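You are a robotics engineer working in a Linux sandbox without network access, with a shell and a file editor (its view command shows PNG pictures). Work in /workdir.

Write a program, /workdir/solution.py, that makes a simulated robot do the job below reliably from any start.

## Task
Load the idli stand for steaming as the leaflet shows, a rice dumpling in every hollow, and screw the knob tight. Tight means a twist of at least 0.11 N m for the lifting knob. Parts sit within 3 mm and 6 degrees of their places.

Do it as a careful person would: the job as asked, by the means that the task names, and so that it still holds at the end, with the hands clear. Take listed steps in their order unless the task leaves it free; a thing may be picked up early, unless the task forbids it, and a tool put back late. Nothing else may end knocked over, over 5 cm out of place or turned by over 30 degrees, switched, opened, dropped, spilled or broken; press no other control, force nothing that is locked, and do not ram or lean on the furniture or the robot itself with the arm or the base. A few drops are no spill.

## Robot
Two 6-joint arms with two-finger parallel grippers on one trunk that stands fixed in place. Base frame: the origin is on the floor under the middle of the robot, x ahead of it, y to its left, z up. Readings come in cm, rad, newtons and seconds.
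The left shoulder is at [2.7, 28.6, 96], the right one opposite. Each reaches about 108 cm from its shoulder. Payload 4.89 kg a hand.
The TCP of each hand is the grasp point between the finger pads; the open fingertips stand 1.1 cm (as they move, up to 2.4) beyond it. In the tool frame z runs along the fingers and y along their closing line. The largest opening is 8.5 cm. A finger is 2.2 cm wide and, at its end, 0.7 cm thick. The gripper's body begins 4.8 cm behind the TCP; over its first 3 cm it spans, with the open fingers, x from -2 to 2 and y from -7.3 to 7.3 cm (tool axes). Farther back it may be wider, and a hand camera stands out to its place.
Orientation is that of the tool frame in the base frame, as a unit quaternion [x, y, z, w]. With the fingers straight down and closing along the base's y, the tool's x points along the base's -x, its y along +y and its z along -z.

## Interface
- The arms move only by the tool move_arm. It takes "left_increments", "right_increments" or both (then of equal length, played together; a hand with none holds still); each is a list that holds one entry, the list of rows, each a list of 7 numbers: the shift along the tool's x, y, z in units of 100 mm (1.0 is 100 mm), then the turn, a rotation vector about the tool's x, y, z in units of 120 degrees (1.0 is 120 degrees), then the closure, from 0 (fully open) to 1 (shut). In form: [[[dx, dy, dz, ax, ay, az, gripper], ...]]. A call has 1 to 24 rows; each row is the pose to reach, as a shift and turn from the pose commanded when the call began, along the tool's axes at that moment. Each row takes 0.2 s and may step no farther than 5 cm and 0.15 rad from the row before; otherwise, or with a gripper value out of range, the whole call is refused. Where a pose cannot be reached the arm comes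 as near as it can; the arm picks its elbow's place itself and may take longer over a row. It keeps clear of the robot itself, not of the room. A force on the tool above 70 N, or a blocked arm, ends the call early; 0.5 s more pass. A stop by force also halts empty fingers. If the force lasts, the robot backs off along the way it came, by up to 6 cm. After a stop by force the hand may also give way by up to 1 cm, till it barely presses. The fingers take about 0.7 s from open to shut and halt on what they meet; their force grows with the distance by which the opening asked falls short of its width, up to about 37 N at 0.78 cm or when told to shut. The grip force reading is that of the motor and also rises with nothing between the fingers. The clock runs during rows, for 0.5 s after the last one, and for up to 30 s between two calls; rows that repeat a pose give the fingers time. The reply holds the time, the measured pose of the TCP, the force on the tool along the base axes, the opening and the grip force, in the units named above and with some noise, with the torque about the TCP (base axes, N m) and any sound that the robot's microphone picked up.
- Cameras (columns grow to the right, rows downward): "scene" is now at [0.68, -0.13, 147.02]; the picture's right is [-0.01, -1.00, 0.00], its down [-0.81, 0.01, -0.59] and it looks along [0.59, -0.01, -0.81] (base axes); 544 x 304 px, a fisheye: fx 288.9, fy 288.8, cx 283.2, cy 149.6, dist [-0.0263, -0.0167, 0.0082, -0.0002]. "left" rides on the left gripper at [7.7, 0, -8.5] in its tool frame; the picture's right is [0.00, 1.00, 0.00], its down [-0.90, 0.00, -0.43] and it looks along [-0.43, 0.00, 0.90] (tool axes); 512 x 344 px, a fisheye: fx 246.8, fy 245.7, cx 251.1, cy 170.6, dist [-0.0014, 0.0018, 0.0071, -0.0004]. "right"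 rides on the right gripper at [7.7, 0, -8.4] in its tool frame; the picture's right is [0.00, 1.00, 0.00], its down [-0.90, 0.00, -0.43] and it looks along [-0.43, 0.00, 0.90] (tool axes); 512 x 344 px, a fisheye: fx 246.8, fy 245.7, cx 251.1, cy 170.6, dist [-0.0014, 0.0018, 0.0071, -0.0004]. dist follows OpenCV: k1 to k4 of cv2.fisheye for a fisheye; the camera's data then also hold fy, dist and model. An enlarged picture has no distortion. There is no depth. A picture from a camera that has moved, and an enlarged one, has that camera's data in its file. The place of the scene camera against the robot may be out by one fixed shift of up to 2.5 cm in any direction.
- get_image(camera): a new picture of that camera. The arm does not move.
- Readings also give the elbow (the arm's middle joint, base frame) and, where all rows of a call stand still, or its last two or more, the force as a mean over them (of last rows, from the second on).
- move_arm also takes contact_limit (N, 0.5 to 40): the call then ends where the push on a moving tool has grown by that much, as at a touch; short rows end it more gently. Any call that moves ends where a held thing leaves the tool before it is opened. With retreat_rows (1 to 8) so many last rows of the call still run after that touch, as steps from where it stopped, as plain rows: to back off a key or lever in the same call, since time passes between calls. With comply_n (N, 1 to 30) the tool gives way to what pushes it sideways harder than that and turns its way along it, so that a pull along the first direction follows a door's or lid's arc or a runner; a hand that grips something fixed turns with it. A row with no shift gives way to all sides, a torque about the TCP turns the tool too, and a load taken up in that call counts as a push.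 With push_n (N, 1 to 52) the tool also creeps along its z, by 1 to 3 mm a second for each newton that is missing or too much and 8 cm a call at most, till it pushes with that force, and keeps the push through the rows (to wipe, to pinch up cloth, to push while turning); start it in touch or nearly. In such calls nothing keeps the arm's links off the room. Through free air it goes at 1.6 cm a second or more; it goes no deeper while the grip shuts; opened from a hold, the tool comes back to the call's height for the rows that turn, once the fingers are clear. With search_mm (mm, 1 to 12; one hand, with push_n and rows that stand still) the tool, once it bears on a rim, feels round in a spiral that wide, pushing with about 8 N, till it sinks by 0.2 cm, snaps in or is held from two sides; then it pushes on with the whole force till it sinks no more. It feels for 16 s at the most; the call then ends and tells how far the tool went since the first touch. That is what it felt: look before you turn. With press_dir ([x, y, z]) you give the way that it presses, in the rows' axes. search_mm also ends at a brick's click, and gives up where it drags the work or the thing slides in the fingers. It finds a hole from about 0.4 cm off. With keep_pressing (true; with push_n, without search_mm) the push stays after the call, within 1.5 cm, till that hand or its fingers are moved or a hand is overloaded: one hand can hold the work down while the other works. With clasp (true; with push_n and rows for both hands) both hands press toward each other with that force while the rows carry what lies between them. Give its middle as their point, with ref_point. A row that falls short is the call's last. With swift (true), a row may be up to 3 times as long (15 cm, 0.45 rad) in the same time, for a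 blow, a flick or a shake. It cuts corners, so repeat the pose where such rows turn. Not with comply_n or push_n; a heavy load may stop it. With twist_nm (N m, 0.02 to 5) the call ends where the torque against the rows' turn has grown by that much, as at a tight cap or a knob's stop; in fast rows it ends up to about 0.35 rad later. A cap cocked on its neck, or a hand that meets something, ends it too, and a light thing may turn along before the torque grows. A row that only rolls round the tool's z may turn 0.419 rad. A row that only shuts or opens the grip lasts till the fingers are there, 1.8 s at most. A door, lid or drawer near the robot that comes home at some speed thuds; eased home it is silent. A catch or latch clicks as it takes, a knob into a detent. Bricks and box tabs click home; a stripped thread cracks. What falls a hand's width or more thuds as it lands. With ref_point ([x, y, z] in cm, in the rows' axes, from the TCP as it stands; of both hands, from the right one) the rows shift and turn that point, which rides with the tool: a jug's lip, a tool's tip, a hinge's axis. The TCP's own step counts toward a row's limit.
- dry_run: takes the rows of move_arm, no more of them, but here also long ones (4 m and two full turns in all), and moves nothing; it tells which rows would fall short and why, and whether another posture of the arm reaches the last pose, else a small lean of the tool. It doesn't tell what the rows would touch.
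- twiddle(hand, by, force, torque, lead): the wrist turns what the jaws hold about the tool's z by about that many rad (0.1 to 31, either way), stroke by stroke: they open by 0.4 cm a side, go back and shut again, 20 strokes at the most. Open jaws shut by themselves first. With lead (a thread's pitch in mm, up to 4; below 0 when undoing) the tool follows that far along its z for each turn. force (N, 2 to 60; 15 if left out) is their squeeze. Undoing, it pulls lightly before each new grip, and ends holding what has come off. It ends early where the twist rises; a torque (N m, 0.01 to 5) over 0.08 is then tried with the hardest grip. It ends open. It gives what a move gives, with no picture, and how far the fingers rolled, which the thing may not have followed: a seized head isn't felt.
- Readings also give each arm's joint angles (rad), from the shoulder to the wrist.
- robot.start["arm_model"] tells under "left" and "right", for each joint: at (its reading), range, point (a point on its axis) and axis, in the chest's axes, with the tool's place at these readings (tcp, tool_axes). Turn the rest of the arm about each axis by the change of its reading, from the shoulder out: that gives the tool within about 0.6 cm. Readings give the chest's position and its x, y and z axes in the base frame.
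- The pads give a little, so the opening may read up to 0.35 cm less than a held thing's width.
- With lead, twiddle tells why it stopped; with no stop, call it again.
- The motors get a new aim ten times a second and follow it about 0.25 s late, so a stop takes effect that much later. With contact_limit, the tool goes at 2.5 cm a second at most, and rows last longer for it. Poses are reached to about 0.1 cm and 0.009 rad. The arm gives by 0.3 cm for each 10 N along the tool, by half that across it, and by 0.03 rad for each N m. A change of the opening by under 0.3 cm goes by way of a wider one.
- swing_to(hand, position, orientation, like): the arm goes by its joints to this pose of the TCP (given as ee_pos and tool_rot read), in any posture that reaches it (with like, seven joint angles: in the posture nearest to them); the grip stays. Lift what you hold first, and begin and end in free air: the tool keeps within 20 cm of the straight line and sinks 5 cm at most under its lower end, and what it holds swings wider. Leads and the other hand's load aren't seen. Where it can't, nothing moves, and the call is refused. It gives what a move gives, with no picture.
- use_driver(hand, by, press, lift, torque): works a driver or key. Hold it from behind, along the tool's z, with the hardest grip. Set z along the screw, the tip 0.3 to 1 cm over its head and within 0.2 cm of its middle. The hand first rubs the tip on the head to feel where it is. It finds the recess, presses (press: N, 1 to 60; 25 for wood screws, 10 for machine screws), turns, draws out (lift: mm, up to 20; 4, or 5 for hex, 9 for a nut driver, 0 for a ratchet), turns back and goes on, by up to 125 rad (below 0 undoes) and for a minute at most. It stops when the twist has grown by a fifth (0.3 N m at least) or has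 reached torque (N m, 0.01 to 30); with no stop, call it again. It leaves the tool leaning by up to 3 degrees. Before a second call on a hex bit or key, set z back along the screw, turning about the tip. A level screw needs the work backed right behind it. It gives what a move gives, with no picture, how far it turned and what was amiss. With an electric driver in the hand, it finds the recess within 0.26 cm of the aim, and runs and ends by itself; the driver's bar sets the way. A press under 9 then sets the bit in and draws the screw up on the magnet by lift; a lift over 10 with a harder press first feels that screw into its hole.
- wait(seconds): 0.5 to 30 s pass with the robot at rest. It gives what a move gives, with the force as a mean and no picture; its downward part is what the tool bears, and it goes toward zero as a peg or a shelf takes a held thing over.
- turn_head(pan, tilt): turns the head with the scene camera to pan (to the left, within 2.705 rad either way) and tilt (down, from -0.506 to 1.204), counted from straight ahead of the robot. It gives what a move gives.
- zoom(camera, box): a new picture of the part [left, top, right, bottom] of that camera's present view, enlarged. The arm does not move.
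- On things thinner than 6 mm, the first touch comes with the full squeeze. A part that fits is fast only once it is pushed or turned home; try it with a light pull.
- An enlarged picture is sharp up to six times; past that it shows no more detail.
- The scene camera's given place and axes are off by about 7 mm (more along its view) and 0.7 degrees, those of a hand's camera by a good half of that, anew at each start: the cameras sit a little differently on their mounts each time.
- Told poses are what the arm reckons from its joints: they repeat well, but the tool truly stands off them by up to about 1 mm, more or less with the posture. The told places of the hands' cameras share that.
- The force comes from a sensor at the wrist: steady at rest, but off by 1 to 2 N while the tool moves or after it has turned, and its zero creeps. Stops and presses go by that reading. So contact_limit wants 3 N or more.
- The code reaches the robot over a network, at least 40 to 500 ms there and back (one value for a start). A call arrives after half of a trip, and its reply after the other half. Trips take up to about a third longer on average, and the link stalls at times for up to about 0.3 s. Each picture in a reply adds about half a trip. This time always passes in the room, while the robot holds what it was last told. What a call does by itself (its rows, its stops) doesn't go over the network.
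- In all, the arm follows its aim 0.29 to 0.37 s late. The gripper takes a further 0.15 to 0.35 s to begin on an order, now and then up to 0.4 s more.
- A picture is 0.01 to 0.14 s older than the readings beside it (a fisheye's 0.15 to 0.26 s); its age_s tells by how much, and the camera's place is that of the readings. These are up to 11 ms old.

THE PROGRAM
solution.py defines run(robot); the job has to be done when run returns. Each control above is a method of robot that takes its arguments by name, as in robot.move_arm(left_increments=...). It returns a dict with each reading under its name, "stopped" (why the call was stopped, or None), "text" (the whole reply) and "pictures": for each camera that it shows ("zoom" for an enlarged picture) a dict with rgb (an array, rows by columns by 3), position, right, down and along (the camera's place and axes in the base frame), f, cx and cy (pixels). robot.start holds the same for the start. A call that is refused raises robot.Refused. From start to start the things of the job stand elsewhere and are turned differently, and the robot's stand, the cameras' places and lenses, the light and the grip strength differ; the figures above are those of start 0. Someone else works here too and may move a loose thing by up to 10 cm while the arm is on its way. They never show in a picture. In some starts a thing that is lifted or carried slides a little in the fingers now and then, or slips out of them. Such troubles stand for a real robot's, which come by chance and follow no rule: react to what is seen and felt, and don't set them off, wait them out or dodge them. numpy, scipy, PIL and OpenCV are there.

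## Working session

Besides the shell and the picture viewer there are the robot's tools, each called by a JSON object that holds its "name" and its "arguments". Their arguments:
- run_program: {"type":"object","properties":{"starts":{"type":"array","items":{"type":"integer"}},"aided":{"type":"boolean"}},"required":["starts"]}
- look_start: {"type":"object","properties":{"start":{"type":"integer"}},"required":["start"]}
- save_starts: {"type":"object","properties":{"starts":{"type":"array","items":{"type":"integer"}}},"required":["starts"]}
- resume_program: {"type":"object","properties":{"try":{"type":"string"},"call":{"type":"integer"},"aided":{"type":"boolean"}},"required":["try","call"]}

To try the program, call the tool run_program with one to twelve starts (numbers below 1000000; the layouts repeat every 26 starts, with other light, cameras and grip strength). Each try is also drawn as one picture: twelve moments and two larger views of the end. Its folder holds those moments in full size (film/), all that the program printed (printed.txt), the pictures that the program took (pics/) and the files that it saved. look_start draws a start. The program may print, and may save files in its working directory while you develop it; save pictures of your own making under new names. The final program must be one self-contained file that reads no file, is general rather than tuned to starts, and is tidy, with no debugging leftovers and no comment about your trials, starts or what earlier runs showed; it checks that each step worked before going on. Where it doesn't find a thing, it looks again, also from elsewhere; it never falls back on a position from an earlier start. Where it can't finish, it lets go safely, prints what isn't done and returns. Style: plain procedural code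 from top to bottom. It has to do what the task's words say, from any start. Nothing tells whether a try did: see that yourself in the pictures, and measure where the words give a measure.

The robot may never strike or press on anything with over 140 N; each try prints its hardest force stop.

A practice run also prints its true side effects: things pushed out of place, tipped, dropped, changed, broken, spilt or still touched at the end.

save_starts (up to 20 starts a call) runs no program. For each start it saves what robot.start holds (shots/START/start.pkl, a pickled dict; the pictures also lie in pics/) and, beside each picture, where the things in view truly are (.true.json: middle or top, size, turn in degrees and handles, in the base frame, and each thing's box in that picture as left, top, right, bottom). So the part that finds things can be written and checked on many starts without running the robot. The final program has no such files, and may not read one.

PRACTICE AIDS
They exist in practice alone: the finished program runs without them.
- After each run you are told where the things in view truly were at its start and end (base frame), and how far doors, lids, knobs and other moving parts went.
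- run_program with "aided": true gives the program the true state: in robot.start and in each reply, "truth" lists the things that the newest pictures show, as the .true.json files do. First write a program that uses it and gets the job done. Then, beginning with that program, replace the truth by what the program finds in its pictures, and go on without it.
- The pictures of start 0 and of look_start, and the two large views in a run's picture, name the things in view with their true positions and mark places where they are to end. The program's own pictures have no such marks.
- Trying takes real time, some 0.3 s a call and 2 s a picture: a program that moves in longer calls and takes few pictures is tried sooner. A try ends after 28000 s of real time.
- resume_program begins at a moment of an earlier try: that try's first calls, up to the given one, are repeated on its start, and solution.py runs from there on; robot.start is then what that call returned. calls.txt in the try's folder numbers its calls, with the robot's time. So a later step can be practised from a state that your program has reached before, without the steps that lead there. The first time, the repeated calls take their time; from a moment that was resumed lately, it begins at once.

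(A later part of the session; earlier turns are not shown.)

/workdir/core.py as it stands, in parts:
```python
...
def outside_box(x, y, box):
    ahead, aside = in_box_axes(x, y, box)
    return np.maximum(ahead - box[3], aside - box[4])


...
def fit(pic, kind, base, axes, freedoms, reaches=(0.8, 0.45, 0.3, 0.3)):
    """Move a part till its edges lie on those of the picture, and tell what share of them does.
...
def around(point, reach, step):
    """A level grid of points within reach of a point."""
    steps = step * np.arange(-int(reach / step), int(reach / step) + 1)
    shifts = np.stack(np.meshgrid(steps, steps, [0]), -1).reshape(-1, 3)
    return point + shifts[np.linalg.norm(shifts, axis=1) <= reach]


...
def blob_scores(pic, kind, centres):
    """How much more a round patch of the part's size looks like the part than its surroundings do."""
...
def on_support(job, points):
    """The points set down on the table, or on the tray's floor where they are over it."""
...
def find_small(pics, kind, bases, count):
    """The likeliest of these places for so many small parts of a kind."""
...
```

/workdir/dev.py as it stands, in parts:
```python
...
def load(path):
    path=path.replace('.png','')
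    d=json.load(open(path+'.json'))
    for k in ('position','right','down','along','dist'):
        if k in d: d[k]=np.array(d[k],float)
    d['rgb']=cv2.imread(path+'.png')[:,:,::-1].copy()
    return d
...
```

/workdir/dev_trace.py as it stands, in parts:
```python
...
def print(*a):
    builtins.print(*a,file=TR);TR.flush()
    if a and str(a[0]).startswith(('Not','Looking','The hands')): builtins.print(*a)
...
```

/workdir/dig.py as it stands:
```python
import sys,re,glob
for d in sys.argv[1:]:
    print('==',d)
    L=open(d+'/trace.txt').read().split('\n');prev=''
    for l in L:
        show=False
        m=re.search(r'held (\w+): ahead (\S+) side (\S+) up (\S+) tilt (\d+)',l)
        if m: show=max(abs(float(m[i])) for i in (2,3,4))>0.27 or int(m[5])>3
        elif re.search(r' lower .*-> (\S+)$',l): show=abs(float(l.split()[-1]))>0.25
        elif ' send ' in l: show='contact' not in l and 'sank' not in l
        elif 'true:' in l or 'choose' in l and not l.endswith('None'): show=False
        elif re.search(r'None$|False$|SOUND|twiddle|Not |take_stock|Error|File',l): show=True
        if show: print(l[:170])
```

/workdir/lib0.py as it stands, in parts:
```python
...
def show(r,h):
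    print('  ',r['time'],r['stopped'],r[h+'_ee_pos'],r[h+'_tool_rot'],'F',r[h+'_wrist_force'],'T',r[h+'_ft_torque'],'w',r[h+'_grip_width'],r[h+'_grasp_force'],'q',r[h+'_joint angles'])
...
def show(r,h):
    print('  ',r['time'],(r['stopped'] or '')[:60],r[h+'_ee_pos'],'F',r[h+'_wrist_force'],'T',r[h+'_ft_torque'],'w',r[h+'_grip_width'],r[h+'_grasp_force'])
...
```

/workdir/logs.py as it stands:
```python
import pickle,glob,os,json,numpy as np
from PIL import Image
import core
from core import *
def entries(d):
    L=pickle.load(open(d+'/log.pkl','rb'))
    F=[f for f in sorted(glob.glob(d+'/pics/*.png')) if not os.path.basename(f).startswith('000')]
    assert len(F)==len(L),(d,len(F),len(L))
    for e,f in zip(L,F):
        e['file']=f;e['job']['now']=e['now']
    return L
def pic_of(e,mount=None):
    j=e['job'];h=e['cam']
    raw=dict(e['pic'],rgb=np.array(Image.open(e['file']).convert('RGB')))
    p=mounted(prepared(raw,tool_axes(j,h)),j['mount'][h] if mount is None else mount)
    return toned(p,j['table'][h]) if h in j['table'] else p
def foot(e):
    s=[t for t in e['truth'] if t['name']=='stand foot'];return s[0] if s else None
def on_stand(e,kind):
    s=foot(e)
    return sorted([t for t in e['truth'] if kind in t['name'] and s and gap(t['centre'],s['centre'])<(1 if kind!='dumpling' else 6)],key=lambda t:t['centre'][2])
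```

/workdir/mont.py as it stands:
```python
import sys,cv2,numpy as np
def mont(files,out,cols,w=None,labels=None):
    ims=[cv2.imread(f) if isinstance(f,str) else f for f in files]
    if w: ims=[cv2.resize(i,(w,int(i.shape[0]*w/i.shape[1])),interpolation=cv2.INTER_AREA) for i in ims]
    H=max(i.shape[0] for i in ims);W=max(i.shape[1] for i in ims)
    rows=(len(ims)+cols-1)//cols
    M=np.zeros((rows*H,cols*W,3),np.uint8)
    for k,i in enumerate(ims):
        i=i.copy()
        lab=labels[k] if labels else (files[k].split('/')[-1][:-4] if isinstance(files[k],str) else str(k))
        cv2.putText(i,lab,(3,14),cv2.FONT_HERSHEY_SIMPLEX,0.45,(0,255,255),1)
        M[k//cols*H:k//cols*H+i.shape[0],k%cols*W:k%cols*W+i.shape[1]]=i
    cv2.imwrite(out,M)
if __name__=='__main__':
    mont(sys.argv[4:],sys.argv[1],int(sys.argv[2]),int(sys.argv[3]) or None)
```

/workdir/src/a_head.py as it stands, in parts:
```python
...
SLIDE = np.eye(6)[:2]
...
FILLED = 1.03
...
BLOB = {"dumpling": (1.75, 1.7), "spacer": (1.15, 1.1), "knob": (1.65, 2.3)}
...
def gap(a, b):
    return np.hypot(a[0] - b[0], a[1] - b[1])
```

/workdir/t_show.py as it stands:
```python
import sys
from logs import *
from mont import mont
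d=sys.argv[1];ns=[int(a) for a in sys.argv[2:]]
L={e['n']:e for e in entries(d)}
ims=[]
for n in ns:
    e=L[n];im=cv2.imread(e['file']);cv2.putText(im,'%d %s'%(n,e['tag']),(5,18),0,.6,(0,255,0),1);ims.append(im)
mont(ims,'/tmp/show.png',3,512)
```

{"name": "run_program", "arguments": {"starts": [12,13,14,15,17,18,19,20], "aided": true}}

```text
start 12: the program ran to its end; ended at 805 s after 297 calls; force stops 0; side effects: none; picture: runs/022_start12/film.png
truly, at the start (base frame, cm): stand foot middle [73.4, -22.1, 81.5], turned -73.0 degrees; idli plate middle [71.2, 9.7, 75.4], turned -167.0 degrees; rice dumpling middle [70.3, -9.1, 75.7], turned 72.0 degrees; rice dumpling middle [86.0, -15.2, 75.7], turned 149.0 degrees; rice dumpling middle [68.8, -61.4, 75.7], turned -162.0 degrees; brass spacer middle [62.3, -27.5, 74.9], turned -166.0 degrees; idli plate middle [75.3, 34.7, 75.4], turned 5.0 degrees; rice dumpling middle [62.3, -40.1, 75.7], turned -6.0 degrees; rice dumpling middle [71.3, -39.0, 76.1], turned -143.0 degrees; rice dumpling middle [103.6, -46.3, 75.7], turned -160.0 degrees; brass spacer middle [83.8, -8.2, 74.9], turned -7.0 degrees; idli plate middle [90.6, 4.5, 75.4], turned 91.0 degrees; rice dumpling middle [90.0, -43.6, 75.7], turned 56.0 degrees; rice dumpling middle [101.8, -40.5, 75.7], turned 94.0 degrees; rice dumpling middle [90.9, -58.8, 75.7], turned -17.0 degrees; lifting knob middle [89.3, -9.0, 75.7], turned 156.0 degrees
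truly, at the end (base frame, cm): stand foot middle [73.4, -21.7, 81.5], turned -89.0 degrees; idli plate middle [73.3, -21.7, 81.7], turned 178.0 degrees; rice dumpling middle [77.2, -24.0, 77.6], turned 137.0 degrees; rice dumpling middle [73.3, -17.1, 77.6], turned 120.0 degrees; rice dumpling middle [73.7, -17.3, 87.0], turned -160.0 degrees; idli plate middle [73.4, -21.7, 86.4], turned -62.0 degrees; rice dumpling middle [69.3, -23.7, 77.6], turned -147.0 degrees; rice dumpling middle [77.1, -23.9, 87.0], turned -155.0 degrees; brass spacer middle [73.4, -21.7, 84.0], turned -32.0 degrees; idli plate middle [73.3, -21.7, 77.0], turned 59.0 degrees; rice dumpling middle [69.4, -23.8, 82.3], turned 92.0 degrees; rice dumpling middle [69.5, -23.9, 87.0], turned -11.0 degrees; lifting knob middle [73.4, -21.7, 89.5], turned 99.0 degrees

start 13: the program ran to its end; ended at 981 s after 354 calls; force stops 0; side effects: none; picture: runs/022_start13/film.png
truly, at the start (base frame, cm): stand foot middle [86.2, -15.2, 81.5], turned 91.0 degrees; idli plate middle [69.7, -14.7, 75.4], turned -179.0 degrees; rice dumpling middle [88.8, -32.0, 75.7], turned 3.0 degrees; rice dumpling middle [77.3, -56.6, 75.7], turned 90.0 degrees; rice dumpling middle [69.6, -35.7, 76.1], turned 153.0 degrees; brass spacer middle [63.6, -28.3, 74.9], turned -110.0 degrees; idli plate middle [70.5, 30.7, 75.4], turned -16.0 degrees; rice dumpling middle [79.8, -34.8, 76.1], turned 12.0 degrees; rice dumpling middle [63.9, -52.8, 75.7], turned -65.0 degrees; rice dumpling middle [111.8, -47.1, 75.7], turned 165.0 degrees; brass spacer middle [89.7, -25.1, 74.9], turned -143.0 degrees; idli plate middle [88.9, 3.1, 75.4], turned -165.0 degrees; rice dumpling middle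 [63.5, -42.3, 75.7], turned 164.0 degrees; rice dumpling middle [101.9, -53.4, 75.7], turned -79.0 degrees; rice dumpling middle [79.3, -26.6, 75.7], turned 111.0 degrees; lifting knob middle [94.9, -35.2, 75.7], turned -45.0 degrees
truly, at the end (base frame, cm): stand foot middle [86.2, -15.5, 81.5], turned 90.0 degrees; idli plate middle [86.2, -15.5, 77.0], turned -171.0 degrees; rice dumpling middle [85.1, -11.4, 87.0], turned 96.0 degrees; idli plate middle [86.2, -15.5, 86.4], turned -46.0 degrees; rice dumpling middle [82.8, -18.5, 77.6], turned 100.0 degrees; rice dumpling middle [82.9, -18.7, 87.0], turned -66.0 degrees; rice dumpling middle [83.0, -18.6, 82.3], turned 176.0 degrees; idli plate middle [86.2, -15.5, 81.7], turned -167.0 degrees; rice dumpling middle [90.3, -16.9, 87.0], turned -59.0 degrees; lifting knob middle [86.2, -15.5, 89.5], turned -89.0 degrees
Looking again, as the fingers did not get hold of the plate.

start 14: the program ran to its end; ended at 791 s after 294 calls; force stops 0; side effects: none; picture: runs/022_start14/film.png
truly, at the start (base frame, cm): stand foot middle [78.6, -20.1, 81.5], turned -11.0 degrees; idli plate middle [70.3, 1.1, 75.4], turned -91.0 degrees; rice dumpling middle [71.3, -43.2, 76.1], turned -163.0 degrees; rice dumpling middle [68.9, -54.3, 76.1], turned -105.0 degrees; rice dumpling middle [94.5, -31.1, 75.7], turned -143.0 degrees; brass spacer middle [72.6, -31.5, 74.9], turned 112.0 degrees; idli plate middle [91.1, 25.1, 75.4], turned 79.0 degrees; rice dumpling middle [94.8, -44.8, 75.7], turned 86.0 degrees; rice dumpling middle [88.1, -64.0, 75.7], turned 91.0 degrees; rice dumpling middle [65.8, -31.7, 75.7], turned -47.0 degrees; brass spacer middle [104.4, -41.6, 74.9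], turned 102.0 degrees; idli plate middle [89.2, -0.9, 75.4], turned 96.0 degrees; rice dumpling middle [90.7, -16.0, 75.7], turned 46.0 degrees; rice dumpling middle [94.9, -53.5, 75.7], turned -134.0 degrees; rice dumpling middle [66.4, -23.8, 75.7], turned -40.0 degrees; lifting knob middle [104.7, -46.8, 75.7], turned -80.0 degrees
truly, at the end (base frame, cm): stand foot middle [78.6, -20.0, 81.5], turned -11.0 degrees; idli plate middle [78.6, -20.1, 81.7], turned -160.0 degrees; rice dumpling middle [77.1, -15.9, 82.3], turned -150.0 degrees; rice dumpling middle [82.9, -20.8, 87.0], turned -18.0 degrees; idli plate middle [78.6, -20.0, 86.4], turned 81.0 degrees; rice dumpling middle [75.7, -23.4, 82.3], turned 101.0 degrees; rice dumpling middle [75.7, -23.3, 87.0], turned 114.0 degrees; rice dumpling middle [75.6, -23.4, 77.6], turned -38.0 degrees; idli plate middle [78.6, -20.1, 77.0], turned 80.0 degrees; rice dumpling middle [77.0, -15.7, 77.6], turned 37.0 degrees; rice dumpling middle [77.0, -15.8, 87.0], turned -119.0 degrees; rice dumpling middle [82.9, -20.6, 77.6], turned 63.0 degrees; lifting knob middle [78.6, -20.0, 89.5], turned -95.0 degrees

start 15: the program ran to its end; ended at 987 s after 373 calls; force stops 0; side effects: none; picture: runs/022_start15/film.png
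truly, at the start (base frame, cm): stand foot middle [85.4, -6.4, 81.5], turned -89.0 degrees; idli plate middle [80.2, 11.6, 75.4], turned -87.0 degrees; rice dumpling middle [97.4, -31.5, 75.7], turned -57.0 degrees; rice dumpling middle [91.4, -33.0, 75.7], turned -79.0 degrees; rice dumpling middle [70.3, -9.3, 75.7], turned 155.0 degrees; brass spacer middle [72.0, -2.8, 74.9], turned 48.0 degrees; idli plate middle [75.5, 36.4, 75.4], turned 64.0 degrees; rice dumpling middle [78.3, -21.2, 75.7], turned 159.0 degrees; rice dumpling middle [95.4, -7.5, 75.7], turned -59.0 degrees; rice dumpling middle [85.8, -20.9, 75.7], turned -51.0 degrees; brass spacer middle [69.7, -18.9, 74.9], turned -137.0 degrees; idli plate middle [99.3, 30.7, 75.4], turned -177.0 degrees; rice dumpling middle [93.1, -53.5, 75.7], turned -161.0 degrees; rice dumpling middle [96.0, -14.7, 75.7], turned -115.0 degrees; rice dumpling middle [105.1, -42.9, 75.7], turned -161.0 degrees; lifting knob middle [97.2, -42.3, 75.7], turned -4.0 degrees
truly, at the end (base frame, cm): stand foot middle [85.5, -6.4, 81.5], turned -93.0 degrees; idli plate middle [85.5, -6.4, 77.0], turned -91.0 degrees; rice dumpling middle [88.0, -2.9, 87.0], turned -42.0 degrees; rice dumpling middle [81.0, -6.4, 82.3], turned -61.0 degrees; rice dumpling middle [87.8, -2.8, 82.3], turned -177.0 degrees; brass spacer middle [85.5, -6.5, 84.0], turned 45.0 degrees; idli plate middle [85.5, -6.5, 86.4], turned 27.0 degrees; rice dumpling middle [87.5, -10.3, 82.3], turned -156.0 degrees; rice dumpling middle [87.8, -2.7, 77.6], turned -122.0 degrees; rice dumpling middle [80.9, -6.4, 77.6], turned -45.0 degrees; brass spacer middle [85.5, -6.5, 79.3], turned -134.0 degrees; idli plate middle [85.5, -6.4, 81.7],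 turned 148.0 degrees; rice dumpling middle [81.2, -6.4, 87.0], turned -131.0 degrees; rice dumpling middle [87.7, -10.3, 77.6], turned -72.0 degrees; rice dumpling middle [87.4, -10.5, 87.0], turned -170.0 degrees; lifting knob middle [85.5, -6.4, 89.5], turned -10.0 degrees
Looking again, as the fingers did not get hold of the spacer.
Looking again, as the spacer is not where it was seen.
Looking again, as the spacer is not where it was seen.

start 17: the program ran to its end; ended at 911 s after 316 calls; force stops 0; side effects: none; picture: runs/022_start17/film.png
truly, at the start (base frame, cm): stand foot middle [91.4, -21.2, 81.5], turned -93.0 degrees; idli plate middle [70.5, 8.7, 75.4], turned 96.0 degrees; rice dumpling middle [98.7, -35.4, 75.7], turned -150.0 degrees; rice dumpling middle [64.8, -56.4, 75.7], turned -102.0 degrees; rice dumpling middle [61.8, -44.9, 75.7], turned -24.0 degrees; brass spacer middle [77.9, -18.3, 74.9], turned -175.0 degrees; idli plate middle [74.1, 32.6, 75.4], turned -80.0 degrees; rice dumpling middle [70.7, -5.2, 75.7], turned -123.0 degrees; rice dumpling middle [71.2, -12.0, 75.7], turned 146.0 degrees; rice dumpling middle [92.0, -58.0, 75.7], turned 119.0 degrees; brass spacer middle [87.7, -11.5, 74.9], turned 76.0 degrees; idli plate middle [89.4, 5.0, 75.4], turned -177.0 degrees; rice dumpling middle [78.3, -60.4, 75.7], turned 62.0 degrees; rice dumpling middle [71.8, -21.8, 75.7], turned -103.0 degrees; rice dumpling middle [81.0, -11.7, 75.7], turned -11.0 degrees; lifting knob middle [96.2, -46.6, 75.7], turned 134.0 degrees
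truly, at the end (base frame, cm): stand foot middle [88.1, -22.3, 81.5], turned -94.0 degrees; idli plate middle [88.1, -22.3, 81.7], turned 49.0 degrees; rice dumpling middle [84.0, -23.9, 77.6], turned -142.0 degrees; rice dumpling middle [84.0, -23.6, 87.0], turned -64.0 degrees; rice dumpling middle [83.9, -23.6, 82.3], turned -7.0 degrees; brass spacer middle [88.1, -22.3, 84.0], turned -172.0 degrees; idli plate middle [88.1, -22.3, 86.4], turned -71.0 degrees; rice dumpling middle [89.0, -17.8, 82.3], turned -177.0 degrees; rice dumpling middle [91.4, -25.1, 82.3], turned 106.0 degrees; rice dumpling middle [91.5, -25.3, 87.0], turned 142.0 degrees; brass spacer middle [88.1, -22.3, 79.3], turned 25.0 degrees; idli plate middle [88.2, -22.3, 77.0], turned 170.0 degrees; rice dumpling middle [89.0, -17.8, 87.0], turned 120.0 degrees; rice dumpling middle [89.0, -17.8, 77.6], turned -142.0 degrees; rice dumpling middle [91.4, -25.1, 77.6], turned 48.0 degrees; lifting knob middle [88.1, -22.3, 89.5], turned 116.0 degrees

start 18: the program ran to its end; ended at 844 s after 334 calls; force stops 0; side effects: none; picture: runs/022_start18/film.png
truly, at the start (base frame, cm): stand foot middle [87.4, -14.8, 81.5], turned 105.0 degrees; idli plate middle [75.3, 4.0, 75.4], turned -83.0 degrees; rice dumpling middle [68.1, -56.0, 75.7], turned -21.0 degrees; rice dumpling middle [91.8, -28.1, 75.7], turned 69.0 degrees; rice dumpling middle [61.3, -33.6, 75.7], turned 96.0 degrees; brass spacer middle [76.9, -21.7, 74.9], turned 154.0 degrees; idli plate middle [74.2, 26.3, 75.4], turned 148.0 degrees; rice dumpling middle [93.2, -56.8, 75.7], turned 53.0 degrees; rice dumpling middle [77.1, -40.2, 76.1], turned 17.0 degrees; rice dumpling middle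 [69.7, -18.7, 75.7], turned -59.0 degrees; brass spacer middle [100.5, -44.2, 74.9], turned -50.0 degrees; idli plate middle [98.3, 24.8, 75.4], turned -9.0 degrees; rice dumpling middle [68.7, -25.1, 75.7], turned 157.0 degrees; rice dumpling middle [94.9, -39.4, 75.7], turned -61.0 degrees; rice dumpling middle [88.5, -35.6, 75.7], turned -113.0 degrees; lifting knob middle [101.7, -51.4, 75.7], turned 140.0 degrees
truly, at the end (base frame, cm): stand foot middle [87.3, -14.9, 81.5], turned 107.0 degrees; idli plate middle [87.3, -14.9, 77.0], turned -93.0 degrees; rice dumpling middle [82.8, -14.5, 87.0], turned 25.0 degrees; rice dumpling middle [90.0, -11.6, 87.0], turned 115.0 degrees; idli plate middle [87.3, -14.9, 86.4], turned 143.0 degrees; rice dumpling middle [89.0, -19.2, 87.0], turned 50.0 degrees; rice dumpling middle [83.0, -14.6, 82.3], turned 39.0 degrees; rice dumpling middle [89.4, -19.1, 77.6], turned -20.0 degrees; idli plate middle [87.3, -14.9, 81.7], turned -95.0 degrees; rice dumpling middle [89.8, -11.4, 82.3], turned -168.0 degrees; rice dumpling middle [89.2, -19.1, 82.3], turned -8.0 degrees; rice dumpling middle [83.0, -14.7, 77.6], turned -96.0 degrees; lifting knob middle [87.3, -14.9, 89.5], turned 131.0 degrees

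start 19: the program ran to its end; ended at 905 s after 360 calls; force stops 0; side effects: none; picture: runs/022_start19/film.png
truly, at the start (base frame, cm): stand foot middle [66.6, -8.2, 81.5], turned -68.0 degrees; idli plate middle [71.6, 12.4, 75.4], turned -89.0 degrees; rice dumpling middle [92.9, -37.4, 75.7], turned 6.0 degrees; rice dumpling middle [82.8, -1.7, 75.7], turned -16.0 degrees; rice dumpling middle [78.7, -18.3, 75.7], turned 177.0 degrees; brass spacer middle [103.7, -41.9, 74.9], turned 115.0 degrees; idli plate middle [70.9, 31.6, 75.4], turned -95.0 degrees; rice dumpling middle [82.0, -57.1, 75.7], turned -146.0 degrees; rice dumpling middle [95.1, -47.2, 75.7], turned 121.0 degrees; rice dumpling middle [65.8, -22.5, 75.7], turned 6.0 degrees; brass spacer middle [83.5, -22.5, 74.9], turned -23.0 degrees; idli plate middle [98.3, 28.7, 75.4], turned 109.0 degrees; rice dumpling middle [89.7, -54.4, 75.7], turned 147.0 degrees; rice dumpling middle [98.8, -19.2, 75.7], turned -170.0 degrees; rice dumpling middle [86.3, -37.6, 75.7], turned 21.0 degrees; lifting knob middle [86.7, -16.1, 75.7], turned 80.0 degrees
truly, at the end (base frame, cm): stand foot middle [68.4, -8.7, 81.5], turned -70.0 degrees; idli plate middle [68.4, -8.7, 77.0], turned -100.0 degrees; rice dumpling middle [63.9, -8.0, 82.3], turned 28.0 degrees; rice dumpling middle [64.0, -8.2, 77.6], turned -19.0 degrees; rice dumpling middle [71.2, -5.3, 77.6], turned 109.0 degrees; idli plate middle [68.4, -8.8, 81.7], turned -102.0 degrees; rice dumpling middle [64.0, -7.9, 87.0], turned -91.0 degrees; rice dumpling middle [71.4, -5.6, 87.0], turned 150.0 degrees; rice dumpling middle [69.9, -13.0, 77.6], turned 44.0 degrees; idli plate middle [68.3, -8.7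, 86.4], turned 17.0 degrees; rice dumpling middle [69.5, -13.1, 87.0], turned -151.0 degrees; rice dumpling middle [69.7, -13.0, 82.3], turned 59.0 degrees; lifting knob middle [68.4, -8.7, 89.5], turned 59.0 degrees
Looking again, as the dumpling is not seen in its hollow.
Looking again, as the fingers did not get hold of the spacer.

start 20: the program ran to its end; ended at 844 s after 333 calls; force stops 0; side effects: none; picture: runs/022_start20/film.png
truly, at the start (base frame, cm): stand foot middle [87.8, -3.9, 81.5], turned -179.0 degrees; idli plate middle [71.1, 1.1, 75.4], turned -96.0 degrees; rice dumpling middle [67.0, -20.2, 75.7], turned 62.0 degrees; rice dumpling middle [62.6, -55.7, 75.7], turned 6.0 degrees; rice dumpling middle [90.5, -53.9, 75.7], turned -89.0 degrees; brass spacer middle [97.3, -4.9, 74.9], turned -84.0 degrees; idli plate middle [68.4, 26.9, 75.4], turned 94.0 degrees; rice dumpling middle [90.1, -19.2, 75.7], turned -134.0 degrees; rice dumpling middle [108.3, -46.1, 75.7], turned -109.0 degrees; rice dumpling middle [66.4, -27.9, 75.7], turned 30.0 degrees; brass spacer middle [89.7, -43.9, 74.9], turned -99.0 degrees; idli plate middle [89.6, 17.9, 75.4], turned -96.0 degrees; rice dumpling middle [76.4, -16.8, 75.7], turned 179.0 degrees; rice dumpling middle [81.7, -55.4, 75.7], turned 93.0 degrees; rice dumpling middle [94.8, -28.1, 75.7], turned 174.0 degrees; lifting knob middle [96.8, -42.3, 75.7], turned -149.0 degrees
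truly, at the end (base frame, cm): stand foot middle [86.0, -8.1, 81.5], turned 168.0 degrees; idli plate middle [86.0, -8.1, 77.0], turned -107.0 degrees; rice dumpling middle [89.2, -4.9, 82.3], turned 81.0 degrees; rice dumpling middle [81.9, -6.6, 87.0], turned 29.0 degrees; rice dumpling middle [89.5, -5.3, 87.0], turned -71.0 degrees; brass spacer middle [86.0, -8.0, 79.3], turned -82.0 degrees; idli plate middle [86.1, -8.1, 86.4], turned 12.0 degrees; rice dumpling middle [81.8, -6.7, 82.3], turned -101.0 degrees; rice dumpling middle [87.0, -12.2, 82.3], turned 72.0 degrees; idli plate middle [86.0, -8.1, 81.7], turned -107.0 degrees; rice dumpling middle [87.1, -12.4, 77.6], turned -150.0 degrees; rice dumpling middle [87.0, -12.6, 87.0], turned 107.0 degrees; rice dumpling middle [81.8, -6.7, 77.6], turned 178.0 degrees; lifting knob middle [86.0, -8.1, 89.5], turned -171.0 degrees
```

```bash
cd /workdir
cp -r src /tmp/src_v21; for s in 12 13 14 15 17 18 19 20; do echo -n "$s: "; grep twist_after runs/022_start$s/trace.txt | awk '{printf "%s ", $NF}'; echo; done; grep -n -E "turn_plate|true:.*pl |check_stand|count_if" runs/022_start13/trace.txt | sed -E 's/\| (du|sp|kn)[^|]*//g' | cut -c1-130 | sed -n 1,200p | awk 'NR%1==0' | head -90
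```

```text
12: 0.00 0.00 0.00 0.00 0.00 -0.01 -0.01 0.00 -0.01 0.00 0.07 0.06 0.10 0.08 0.08 0.09 0.13 0.11 0.13 0.15 0.19 0.18 0.16 0.02 0.17 0.11 0.10 0.24 
13: -0.03 -0.03 -0.02 -0.03 -0.04 -0.03 -0.04 -0.05 -0.04 -0.04 0.02 0.03 0.06 0.06 0.09 0.09 0.11 0.12 0.15 0.17 0.22 
14: 0.01 0.01 0.01 0.00 0.01 0.01 0.02 0.01 0.02 0.01 0.07 0.07 0.07 0.06 0.09 0.11 0.14 0.11 0.11 0.17 0.20 0.18 0.23 0.25 
15: -0.04 -0.05 -0.05 -0.05 -0.05 -0.05 -0.06 -0.04 -0.05 -0.05 0.02 0.03 0.04 0.06 0.06 0.09 0.11 0.11 0.10 0.14 0.17 0.18 
17: 0.03 0.02 0.03 0.02 0.02 0.02 0.02 0.02 0.02 0.02 0.07 0.09 0.09 0.08 0.10 0.11 0.10 0.10 0.12 0.15 0.17 0.19 0.22 0.24 0.21 0.17 
18: 0.00 0.00 0.00 0.00 0.00 0.00 0.00 -0.01 -0.01 0.00 0.07 0.07 0.07 0.06 0.08 0.06 0.10 0.11 0.13 0.13 0.16 0.17 0.21 0.22 0.23 
19: -0.02 -0.02 -0.02 -0.02 -0.02 -0.02 -0.02 -0.03 -0.02 -0.02 0.05 0.07 0.04 0.07 0.07 0.09 0.12 0.15 0.15 0.19 0.18 0.21 
20: -0.01 0.00 -0.01 0.00 -0.01 -0.01 0.00 0.00 -0.01 0.01 0.06 0.04 0.05 0.06 0.07 0.05 0.06 0.10 0.10 0.10 0.12 0.14 0.07 0.12 0.16 0.09 0.20 0.23 0.25 
17:  96.7 #49 check_stand q0.55  -> [ 86.11 -15.23  74.  ] (yaw 0.0 tilt 0.0)
21: 110.2 #54 count_if_on_rod q0.49 plate -> True
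22: 110.2 #54 check_stand q0.51  -> [ 86.09 -15.31  75.58] (yaw 95.5 tilt 1.0)
24:      true: [ 86.2 -15.2] | pl r0.0 z77.0 y-264 t0
28: 136.8 #64 check_stand q0.57  -> [ 86.2  -15.36  75.63] (yaw 96.3 tilt 1.3)
30:      true: [ 86.2 -15.2] | pl r0.0 z77.0 y-264 t2 
31: 150.3 #69 check_stand q0.56  -> [ 86.2  -15.32  75.66] (yaw 96.3 tilt 3.4)
34:      true: [ 86.2 -15.2] | pl r0.0 z77.0 y-264 t2 
38: 169.8 #78 check_stand q0.56  -> [ 86.3  -15.41  75.63] (yaw 95.2 tilt 2.1)
40:      true: [ 86.2 -15.2] | pl r0.1 z77.0 y-259 t0 
41: 183.1 #83 check_stand q0.55  -> [ 86.3  -15.45  75.61] (yaw 100.3 tilt 1.4)
44:      true: [ 86.2 -15.2] | pl r0.1 z77.0 y-259 t0 
48: 204.7 #92 check_stand q0.57  -> [ 86.36 -15.41  75.61] (yaw 100.3 tilt 1.5)
50:      true: [ 86.2 -15.2] | pl r0.1 z77.0 y-259 t0 
51: 217.9 #97 check_stand q0.61  -> [ 86.39 -15.38  75.6 ] (yaw 100.4 tilt 1.4)
54:      true: [ 86.2 -15.2] | pl r0.1 z77.0 y-259 t0 
58: 237.7 #106 check_stand q0.53  -> [ 86.33 -15.44  75.61] (yaw 100.4 tilt 2.0)
63:      true: [ 86.2 -15.2] | pl r0.1 z77.0 y-259 t0 
64: 261.1 #113 count_if_on_rod q0.53 spacer -> True
65: 261.1 #113 check_stand q0.50  -> [ 86.32 -15.44  75.63] (yaw 100.2 tilt 2.1)
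67:      true: [ 86.2 -15.2] | pl r0.1 z77.0 y-259 t0 
72: 285.6 #123 check_stand q0.35  -> [ 86.12 -15.36  75.56] (yaw 99.7 tilt 2.1)
76:      true: [ 86.2 -15.5] | pl r0.0 z77.0 y-261 t0 | pl r0.1 z81.7 y-264 t0 
78: 320.0 #130 count_if_on_rod q0.63 plate -> True
79: 320.0 #130 check_stand q0.65  -> [ 86.11 -15.49  80.31] (yaw 96.3 tilt 0.3)
81:      true: [ 86.2 -15.5] | pl r0.1 z81.7 y-260 t0
82: 337.0 #139 check_stand q0.63  -> [ 86.14 -15.49  80.3 ] (yaw 100.2 tilt 0.4)
83: 337.0 #139 turn_plate  -> None
85:      true: [ 86.2 -15.5] | pl r0.1 z81.7 y-260 t0
89: 361.6 #149 check_stand q0.54  -> [ 86.26 -15.49  80.34] (yaw 101.0 tilt 0.9)
91:      true: [ 86.2 -15.5] | pl r0.1 z81.7 y-260 t1
92: 372.8 #154 check_stand q0.47  -> [ 86.23 -15.45  80.32] (yaw 101.3 tilt 2.4)
95:      true: [ 86.2 -15.5] | pl r0.1 z81.7 y-260 t1
99: 392.5 #163 check_stand q0.57  -> [ 86.35 -15.61  80.35] (yaw 100.3 tilt 1.1)
101:      true: [ 86.2 -15.5] | pl r0.0 z81.7 y-258 t0 
102: 403.6 #168 check_stand q0.55  -> [ 86.36 -15.72  80.34] (yaw 102.3 tilt 0.5)
105:      true: [ 86.2 -15.5] | pl r0.0 z81.7 y-258 t0 
109: 423.9 #177 check_stand q0.47  -> [ 86.35 -15.58  80.38] (yaw 102.4 tilt 0.2)
111:      true: [ 86.2 -15.5] | pl r0.0 z81.7 y-257 t0 
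112: 435.1 #182 check_stand q0.44  -> [ 86.36 -15.6   80.37] (yaw 103.1 tilt 0.2)
115:      true: [ 86.2 -15.5] | pl r0.0 z81.7 y-257 t0 
119: 453.6 #191 check_stand q0.54  -> [ 86.39 -15.68  80.34] (yaw 103.0 tilt 1.4)
124:      true: [ 86.2 -15.5] | pl r0.0 z81.7 y-256 t0 
125: 488.2 #198 count_if_on_rod q0.54 spacer -> True
126: 488.2 #198 check_stand q0.50  -> [ 86.34 -15.68  80.34] (yaw 103.4 tilt 1.2)
128:      true: [ 86.2 -15.5] | pl r0.0 z81.7 y-256 t0 
132:      true: [ 86.2 -15.5] | pl r0.0 z81.7 y-256 t0 
134: 521.3 #211 count_if_on_rod q0.14 plate -> False
137:      true: [ 86.2 -15.5] | pl r0.0 z81.7 y-256 t0 
139: 525.2 #213 count_if_on_rod q0.12 plate -> False
142:      true: [ 86.2 -15.5] | pl r0.0 z81.7 y-256 t0 
143:      true: [ 86.2 -15.5] | pl r0.0 z81.7 y-256 t0 
144:      true: [ 86.2 -15.5] | pl r0.0 z81.7 y-256 t0 
145:      true: [ 86.2 -15.5] | pl r0.0 z81.7 y-256 t0 
146:      true: [ 86.2 -15.5] | pl r0.0 z81.7 y-256 t0 
147:      true: [ 86.2 -15.5] | pl r0.0 z81.7 y-256 t0 
148:      true: [ 86.2 -15.5] | pl r0.0 z81.7 y-256 t0 
149:      true: [ 86.2 -15.5] | pl r0.0 z81.7 y-256 t0 
152:      true: [ 86.2 -15.5] | pl r0.0 z81.7 y-256 t0 
157: 577.6 #239 check_stand q0.23  -> [ 86.11 -15.63  80.29] (yaw 101.9 tilt 2.0)
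163:      true: [ 86.2 -15.5] | pl r0.0 z86.4 y-140 t0 | pl r0.0 z81.7 y-256 t0 
165: 592.9 #246 count_if_on_rod q0.61 plate -> True
166: 592.9 #246 check_stand q0.63  -> [ 86.13 -15.63  85.01] (yaw 100.3 tilt 0.3)
168:      true: [ 86.2 -15.5] | pl r0.0 z86.4 y-137 t0
169: 607.8 #254 check_stand q0.64  -> [ 86.11 -15.61  85.  ] (yaw 102.3 tilt 0.4)
170: 607.8 #254 turn_plate  -> None
172:      true: [ 86.2 -15.5] | pl r0.0 z86.4 y-137 t0
176: 634.0 #264 check_stand q0.55  -> [ 86.28 -15.64  85.15] (yaw 102.6 tilt 0.1)
178:      true: [ 86.2 -15.5] | pl r0.0 z86.4 y-138 t2 
179: 643.3 #269 check_stand q0.51  -> [ 86.27 -15.64  85.07] (yaw 102.4 tilt 1.3)
182:      true: [ 86.2 -15.5] | pl r0.0 z86.4 y-138 t2 
186: 663.7 #278 check_stand q0.49  -> [ 86.35 -15.8   85.04] (yaw 101.8 tilt 1.8)
188:      true: [ 86.2 -15.5] | pl r0.1 z86.4 y-140 t0 
189: 673.1 #283 check_stand q0.53  -> [ 86.27 -15.67  85.02] (yaw 99.4 tilt 1.4)
192:      true: [ 86.2 -15.5] | pl r0.1 z86.4 y-136 t0 
193: 690.7 #292 check_stand q0.51  -> [ 86.23 -15.65  85.04] (yaw 104.1 tilt 0.9)
194: 690.7 #292 turn_plate  -> None
196:      true: [ 86.2 -15.5] | pl r0.1 z86.4 y-136 t0 
200: 711.2 #301 check_stand q0.42  -> [ 86.34 -15.66  85.07] (yaw 103.6 tilt 1.8)
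202:      true: [ 86.2 -15.5] | pl r0.1 z86.4 y-136 t0 
203: 720.3 #306 check_stand q0.50  -> [ 86.36 -15.61  85.02] (yaw 104.1 tilt 1.3)
206:      true: [ 86.2 -15.5] | pl r0.1 z86.4 y-136 t0 
210: 739.2 #315 check_stand q0.50  -> [ 86.34 -15.63  85.04] (yaw 104.1 tilt 1.8)
213:      true: [ 86.2 -15.5] | pl r0.1 z86.4 y-136 t0 
214: 746.7 #320 count_if_on_rod q0.50 knob -> True
215: 746.7 #320 check_stand q0.55  -> [ 86.31 -15.68  85.04] (yaw 104.0 tilt 2.3)
216:      true: [ 86.2 -15.5] | pl r0.1 z86.4 y-136 t0 
217: 751.2 #323 check_stand q0.52  -> [ 86.33 -15.69  85.05] (yaw 104.0 tilt 2.2)
```

```bash
cd /workdir && grep -E "choose spacer|measure|Looking|take_hold .* spacer" runs/022_start15/trace.txt | grep -B3 -A3 Looking | cut -c1-170; grep -B4 -A4 "not seen" runs/022_start19/trace.txt | cut -c1-170;  python3 dig.py runs/022_start* | grep -v -E "take_hold|take_stock|twiddle|4 -> -0\.[34]|count_if|turn_plate" | cut -c1-130
```

```text
 197.1 #86 measure q0.82 [ 85.79 -20.91  74.  ] -> True
 224.2 #97 choose spacer [85.36 -6.42 78.4 ] None -> [72.1 -2.8 76.84 h21 l27] [85.1 -6.5 81.24 h15 l27] right [72.3 -2.7 74. ]
 229.6 #100 measure q0.72 [71.97 -2.87 74.  ] -> True
Looking again, as the fingers did not get hold of the spacer.
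 284.2 #127 choose spacer [85.32 -6.44 78.4 ] None -> [75.4 -9.7 76.84 h15 l27] [85.1 -6.5 81.24 h15 l27] right [75.6 -9.6 74. ]
 296.6 #131 measure q0.32 [75.6 -9.6 74. ] -> False
Looking again, as the spacer is not where it was seen.
 339.4 #153 choose spacer [85.32 -6.43 78.4 ] None -> [69.4 -18.6 76.84 h9 l27] [85.1 -6.5 81.24 h15 l27] right [ 69.6 -18.6  74. ]
 351.9 #157 measure q0.79 [ 69.68 -18.87  74.  ] -> True
 359.7 #160 take_hold right spacer [69.4 -18.9 76.84 h9 l27] -> None
--
 487.6 #215 measure q0.82 [ 91.43 -33.05  74.  ] -> True
 512.5 #226 choose spacer [85.35 -6.47 83.1 ] None -> [62.8 37.0 76.84 h46 l27] [85.1 -6.5 85.94 h15 l27] right [63.  37.2 74. ]
 519.5 #229 measure q0.30 [63.  37.2 74. ] -> False
Looking again, as the spacer is not where it was seen.
 564.0 #251 choose spacer [85.34 -6.43 83.1 ] None -> [75.4 -9.7 76.84 h15 l27] [85.1 -6.5 85.94 h15 l27] right [75.6 -9.6 74. ]
 576.2 #255 measure q0.74 [75.43 -9.34 74.  ] -> True
 584.0 #258 take_hold right spacer [75.2 -9.4 76.84 h15 l27] -> None
 172.8 #82 lower [70.9 -4.7 79.79 h-61 l22] 4 -> -0.44
      true: [68.4 -8.7] | pl r0.1 z77.0 y-188 t1 | du r4.6 z77.5 y52 t1
 177.0 #85 check_stand q0.59  -> [68.46 -8.74 75.6 ] (yaw 51.9 tilt 1.6)
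 177.0 #85 hollow_scores [68.46 -8.74 75.6 ] (yaw 51.9 tilt 1.6) 0 -> [0.89 0.64 0.61]
Looking again, as the dumpling is not seen in its hollow.
      true: [68.4 -8.7] | pl r0.1 z77.0 y-188 t1 | du r4.6 z77.5 y52 t1
 182.7 #88 find_round plate [68.47 -8.73 75.6 ] 11 -> [68.48 -8.75 75.6 ] (yaw 52.0 tilt 0.0) 0.49
 182.7 #88 hollow_scores [68.45 -8.79 75.6 ] (yaw 51.7 tilt 0.0) 0 -> [1.52 0.49 0.4 ]
      true: [68.4 -8.7] | pl r0.1 z77.0 y-188 t1 | du r4.6 z77.5 y52 t1
== runs/022_start12
      held dumpling: ahead -0.05 side 0.00 up -0.12 tilt 4 yaw 1 w 3.36
== runs/022_start13
 242.0 #108 lower [86.1 -15.4 81.24 h17 l27] -> 9.22
 289.9 #125 lower [85.6 -15.0 84.36 h-29 l36] -> 7.30
 457.9 #193 lower [86.1 -15.6 85.94 h5 l27] -> 4.46
 581.4 #241 lower [85.7 -15.4 89.06 h-29 l36] -> 3.86
== runs/022_start14
 395.7 #180 lower [77.8 -20.1 85.85 h7 l38] -> 5.78
== runs/022_start15
 296.6 #131 measure q0.32 [75.6 -9.6 74. ] -> False
 519.5 #229 measure q0.30 [63.  37.2 74. ] -> False
== runs/022_start17
 103.6 #47 shift_stand [ 88.  -22.5  74. ] -> None
 300.7 #124 lower [87.8 -22.3 81.24 h4 l27] -> 10.55
== runs/022_start18
  88.5 #51 lower [86.8 -14.5 79.66 h-27 l36] -> 13.10
 222.0 #111 lower [87.2 -15.0 81.24 h9 l27] -> 9.27
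 381.6 #185 lower [87.2 -15.0 85.94 h9 l27] -> 4.56
 435.5 #202 lower [86.7 -14.7 89.06 h-22 l36] -> 2.70
      held knob: ahead -0.55 side 0.04 up 0.06 tilt 0 yaw 153 w 3.36
 582.8 #271 lower [87.0 -15.1 92.21 h9 l22] -> 0.53
 585.7 #273 lower [86.8 -15.2 92.21 h9 l22] -> 0.54
 588.6 #275 lower [87.2 -15.1 92.21 h9 l22] -> 0.51
 591.4 #277 lower [87.0 -15.1 92.21 h9 l22] -> 0.54
 594.3 #279 lower [86.8 -15.2 92.21 h9 l22] -> 0.55
 597.1 #281 lower [87.2 -15.1 92.21 h9 l22] -> 0.49
 600.1 #283 lower [86.9 -15.3 92.21 h9 l22] -> 0.54
 603.0 #285 lower [86.9 -15.0 92.21 h9 l22] -> 0.53
 606.0 #287 lower [87.1 -15.3 92.21 h9 l22] -> 0.52
 608.8 #289 lower [87.1 -14.9 92.21 h9 l22] -> 0.51
 611.8 #291 lower [86.6 -15.2 92.21 h9 l22] -> 0.52
== runs/022_start19
  87.0 #47 shift_stand [68.5 -8.5 74. ] -> None
== runs/022_start20
  87.6 #47 shift_stand [86. -8. 74.] -> None
 256.7 #124 lower [85.7 -8.0 81.24 h14 l27] -> 10.39
```

```bash
cd /workdir && python3 t_show.py runs/022_start15 100 131 229 255 && cp /tmp/show.png /tmp/s1.png && python3 t_show.py runs/022_start19 85 88 && python3 - <<'E'
import cv2,numpy as np
a=cv2.imread('/tmp/s1.png');b=cv2.imread('/tmp/show.png');a[344:,512:]=b[:344,:1024];cv2.imwrite('/tmp/show.png',a)
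E
```

```text
(no output)
```

View /tmp/show.png

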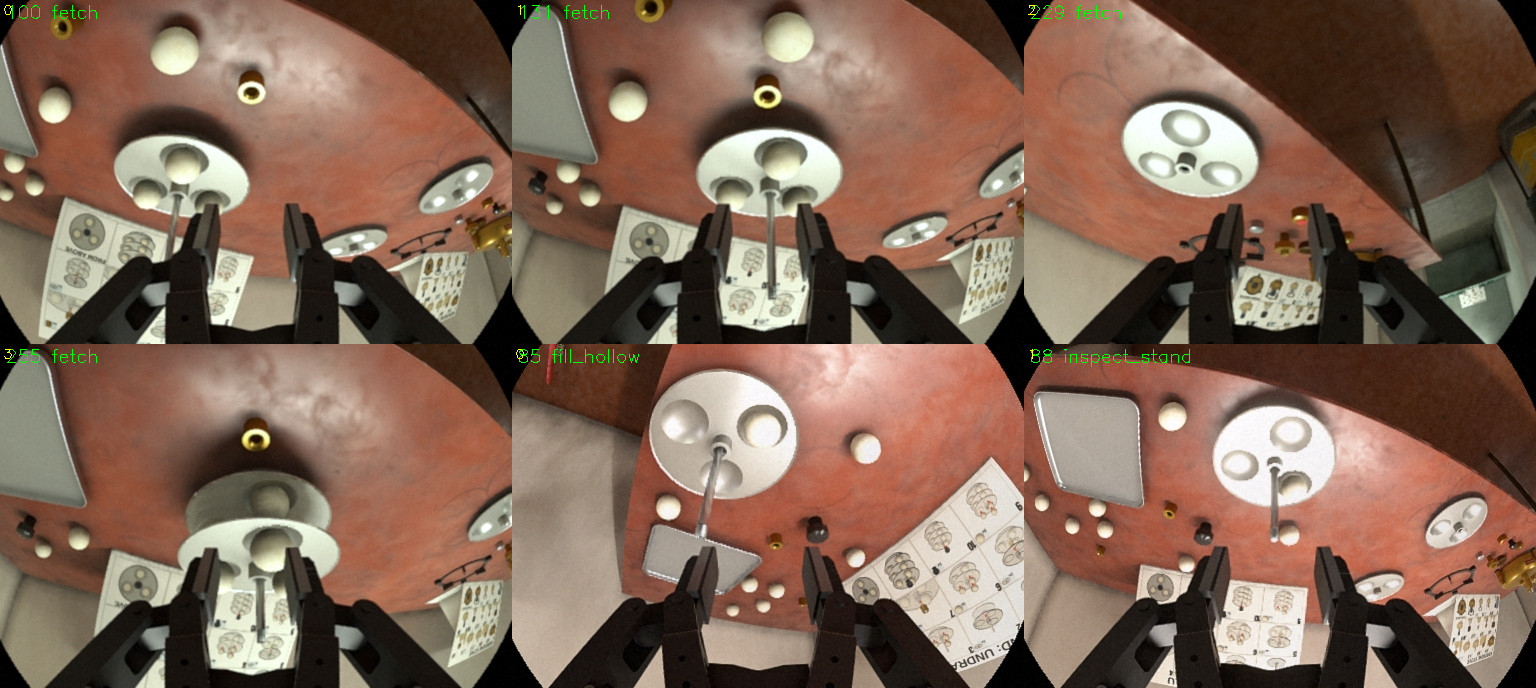

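```bash
cd /workdir && cat > t_meas.py <<'E'
import sys
from logs import *
rng=np.random.default_rng(0)
def meas(j,pic,kind,base,multi):
    found=find_small([pic],kind,on_support(j,around(base,2,0.125)),1)
    if not found: return None,0,0
    sc=blob_scores(pic,kind,np.array([found[0]+[0,0,BLOB[kind][1]]]))[0]
    reaches=(0.3,0.3) if kind=='spacer' else (0.6,0.4,0.3)
    b,_,q=max((fit(pic,kind,at,np.eye(3),SLIDE,reaches) for at in (around(found[0],0.31,0.3) if multi else found)),key=lambda p:p[2])
    return b,q,sc
R=[]
for d in sys.argv[1:]:
    for e in entries(d):
        if e['tag']!='fetch': continue
        j=e['job'];h=e['cam'];P=np.array(j['now'][h+'_ee_pos'])
        T=[t for t in e['truth'] if any(k in t['name'] for k in BLOB) and t['centre'][2]<77]
        if not T: continue
        pic=pic_of(e);t=min(T,key=lambda t:gap(t['centre'],P))
        if gap(t['centre'],P)<3:
            kind=[k for k in BLOB if k in t['name']][0];c=np.array([*t['centre'][:2],74.])
            for multi in(0,1):
                b,q,sc=meas(j,pic,kind,c+[*rng.normal(size=2)*.3,0],multi)
                R.append((kind,1,multi,9 if b is None else gap(b,c),q,sc,d,e['n']))
        for kind in BLOB:
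            c=np.array([*(P[:2]+rng.normal(size=2)*4),74.])
            if all(gap(t['centre'],c)>(11 if 'plate' in t['name'] or 'foot' in t['name'] else 4.5) for t in e['truth']) and outside_box(c[0],c[1],j['leaflet'])>3 and c[0]>61:
                b,q,sc=meas(j,pic,kind,c,1);R.append((kind,0,1,0,q,sc,d,e['n']))
for kind in BLOB:
    for lab,multi in((1,0),(1,1),(0,1)):
        S=[r for r in R if r[:3]==(kind,lab,multi)];A=np.array([r[3:6] for r in S])
        print(kind,lab,multi,len(S),'err',np.sort(A[:,0])[[len(S)//2,-3,-2,-1]].round(2),'q',(np.sort(A[:,1])[:4] if lab else np.sort(A[:,1])[-4:]).round(2),'blob',(np.sort(A[:,2])[:4] if lab else np.sort(A[:,2])[-4:]).round(2))
E
python3 t_meas.py runs/016_* runs/017_* runs/019_* runs/022_*
```

```text
Traceback (most recent call last):
  File "/workdir/t_meas.py", line 26, in <module>
    if all(gap(t['centre'],c)>(11 if 'plate' in t['name'] or 'foot' in t['name'] else 4.5) for t in e['truth']) and outside_box(c[0],c[1],j['leaflet'])>3 and c[0]>61:
                                                                                                                    ~~~~~~~~~~~^^^^^^^^^^^^^^^^^^^^^^^^
  File "/workdir/core.py", line 170, in outside_box
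    ahead, aside = in_box_axes(x, y, box)
                   ~~~~~~~~~~~^^^^^^^^^^^
  File "/workdir/core.py", line 165, in in_box_axes
    x, y, c, s = x - box[0], y - box[1], np.cos(box[2]), np.sin(box[2])
                     ~~~^^^
TypeError: 'NoneType' object is not subscriptable
```

```bash
cd /workdir && python3 - <<'E'
import pickle,glob,numpy as np
for d in sorted(glob.glob('runs/01[679]_*')+glob.glob('runs/022_*')):
    try: L=pickle.load(open(d+'/log.pkl','rb'))
    except: continue
    j=L[-1]['job'];T={t['name']:t for e in L[:12] for t in e['truth']}
    f=lambda b,n:('NONE' if b is None else '%.1f/%d'%(np.hypot(b[0]-T[n]['centre'][0],b[1]-T[n]['centre'][1]),(np.degrees(b[2])-T[n]['yaw']+45)%90-45) if n in T else '?')
    print(d[5:],f(j['leaflet'],'leaflet'),f(j['tray'],'steel tray'),'%.1f'%j['wall'],end=' | ')
E
```

```text
016_start0 ? ? -73.6 | 016_start1 ? ? -79.2 | 016_start2 ? ? -69.2 | 016_start3 ? ? -79.2 | 017_start10 ? ? -69.2 | 017_start11 ? ? -74.0 | 017_start4 ? 0.4/0 -69.2 | 017_start5 ? 0.7/0 -79.2 | 017_start6 ? ? -69.6 | 017_start7 ? ? -74.0 | 017_start8 0.8/0 ? -74.0 | 017_start9 ? ? -69.2 | 019_start0 ? ? -73.6 | 019_start1 ? ? -78.8 | 019_start4 ? 0.2/0 -69.6 | 019_start6 ? ? -69.6 | 022_start12 ? 0.1/0 -74.4 | 022_start13 ? ? -74.8 | 022_start14 ? 0.3/0 -78.4 | 022_start15 ? ? -69.2 | 022_start17 ? ? -74.0 | 022_start18 ? ? -74.4 | 022_start19 ? 0.4/0 -69.2 | 022_start20 0.3/2 0.3/0 -74.0 | 
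```

```bash
cd /workdir && python3 - <<'E'
import pickle,glob,numpy as np
for d in sorted(glob.glob('runs/01[679]_*')+glob.glob('runs/022_*')):
    L=pickle.load(open(d+'/log.pkl','rb'))
    b=[(e['n'],e['tag']) for e in L if e['job']['leaflet'] is None and e['tag'] in('fetch','thread')]
    if b: print(d,b[:3],b[-1])
E
sed -i 's/and outside_box(c\[0\],c\[1\],j\[.leaflet.\])>3/and c[0]<95/' t_meas.py; python3 t_meas.py runs/016_* runs/017_* runs/019_* runs/022_*
```

```text
runs/017_start11 [(232, 'thread'), (236, 'fetch'), (241, 'fetch')] (284, 'fetch')
dumpling 1 0 247 err [0.13 0.28 0.28 0.3 ] q [0.54 0.65 0.66 0.67] blob [0.48 0.48 0.52 0.52]
dumpling 1 1 247 err [0.13 0.28 0.28 0.3 ] q [0.58 0.66 0.68 0.7 ] blob [0.47 0.48 0.51 0.52]
dumpling 0 1 167 err [0. 0. 0. 0.] q [0.3  0.35 0.36 0.38] blob [0.43 0.44 0.48 0.54]
spacer 1 0 60 err [0.13 0.26 0.26 1.53] q [0.32 0.49 0.65 0.7 ] blob [0.53 0.58 0.58 0.58]
spacer 1 1 60 err [0.12 0.25 0.26 1.68] q [0.29 0.71 0.71 0.74] blob [0.53 0.56 0.57 0.58]
spacer 0 1 149 err [0. 0. 0. 0.] q [0.   0.33 0.37 0.37] blob [0.   0.28 0.29 0.48]
knob 1 0 32 err [0.11 0.21 0.22 0.25] q [0.41 0.45 0.47 0.47] blob [0.72 0.72 0.72 0.73]
knob 1 1 32 err [0.12 0.22 0.25 0.48] q [0.47 0.48 0.48 0.49] blob [0.72 0.72 0.73 0.73]
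knob 0 1 149 err [0. 0. 0. 0.] q [0.32 0.33 0.33 0.37] blob [0.34 0.47 0.56 0.71]
```

```bash
cd /workdir && cat >> t_meas.py <<'E'
print([r for r in R if r[1] and r[3]>.3])
E
python3 t_meas.py runs/016_start2 runs/017_* | tail -1
```

```text
[]
```

```bash
cd /workdir && python3 t_meas.py runs/016_start[013] runs/019_* runs/022_* | tail -1
```

```text
[('dumpling', 1, 0, np.float64(0.3046691621855515), np.float64(0.9338454136912469), np.float32(0.8222122), 'runs/022_start13', 272), ('dumpling', 1, 1, np.float64(0.30291921133869837), np.float64(0.9385542832066966), np.float32(0.8155877), 'runs/022_start13', 272), ('spacer', 1, 0, np.float64(1.12963773311446), np.float64(0.29002131341118625), np.float32(0.59496194), 'runs/022_start15', 131), ('spacer', 1, 1, np.float64(1.4668164613320356), np.float64(0.2806864416872316), np.float32(0.5837269), 'runs/022_start15', 131), ('knob', 1, 0, np.float64(0.4776951583526608), np.float64(0.4826343649986315), np.float32(0.75323486), 'runs/022_start18', 263), ('knob', 1, 1, np.float64(0.4799869431884846), np.float64(0.48365690708306347), np.float32(0.74876106), 'runs/022_start18', 263)]
```

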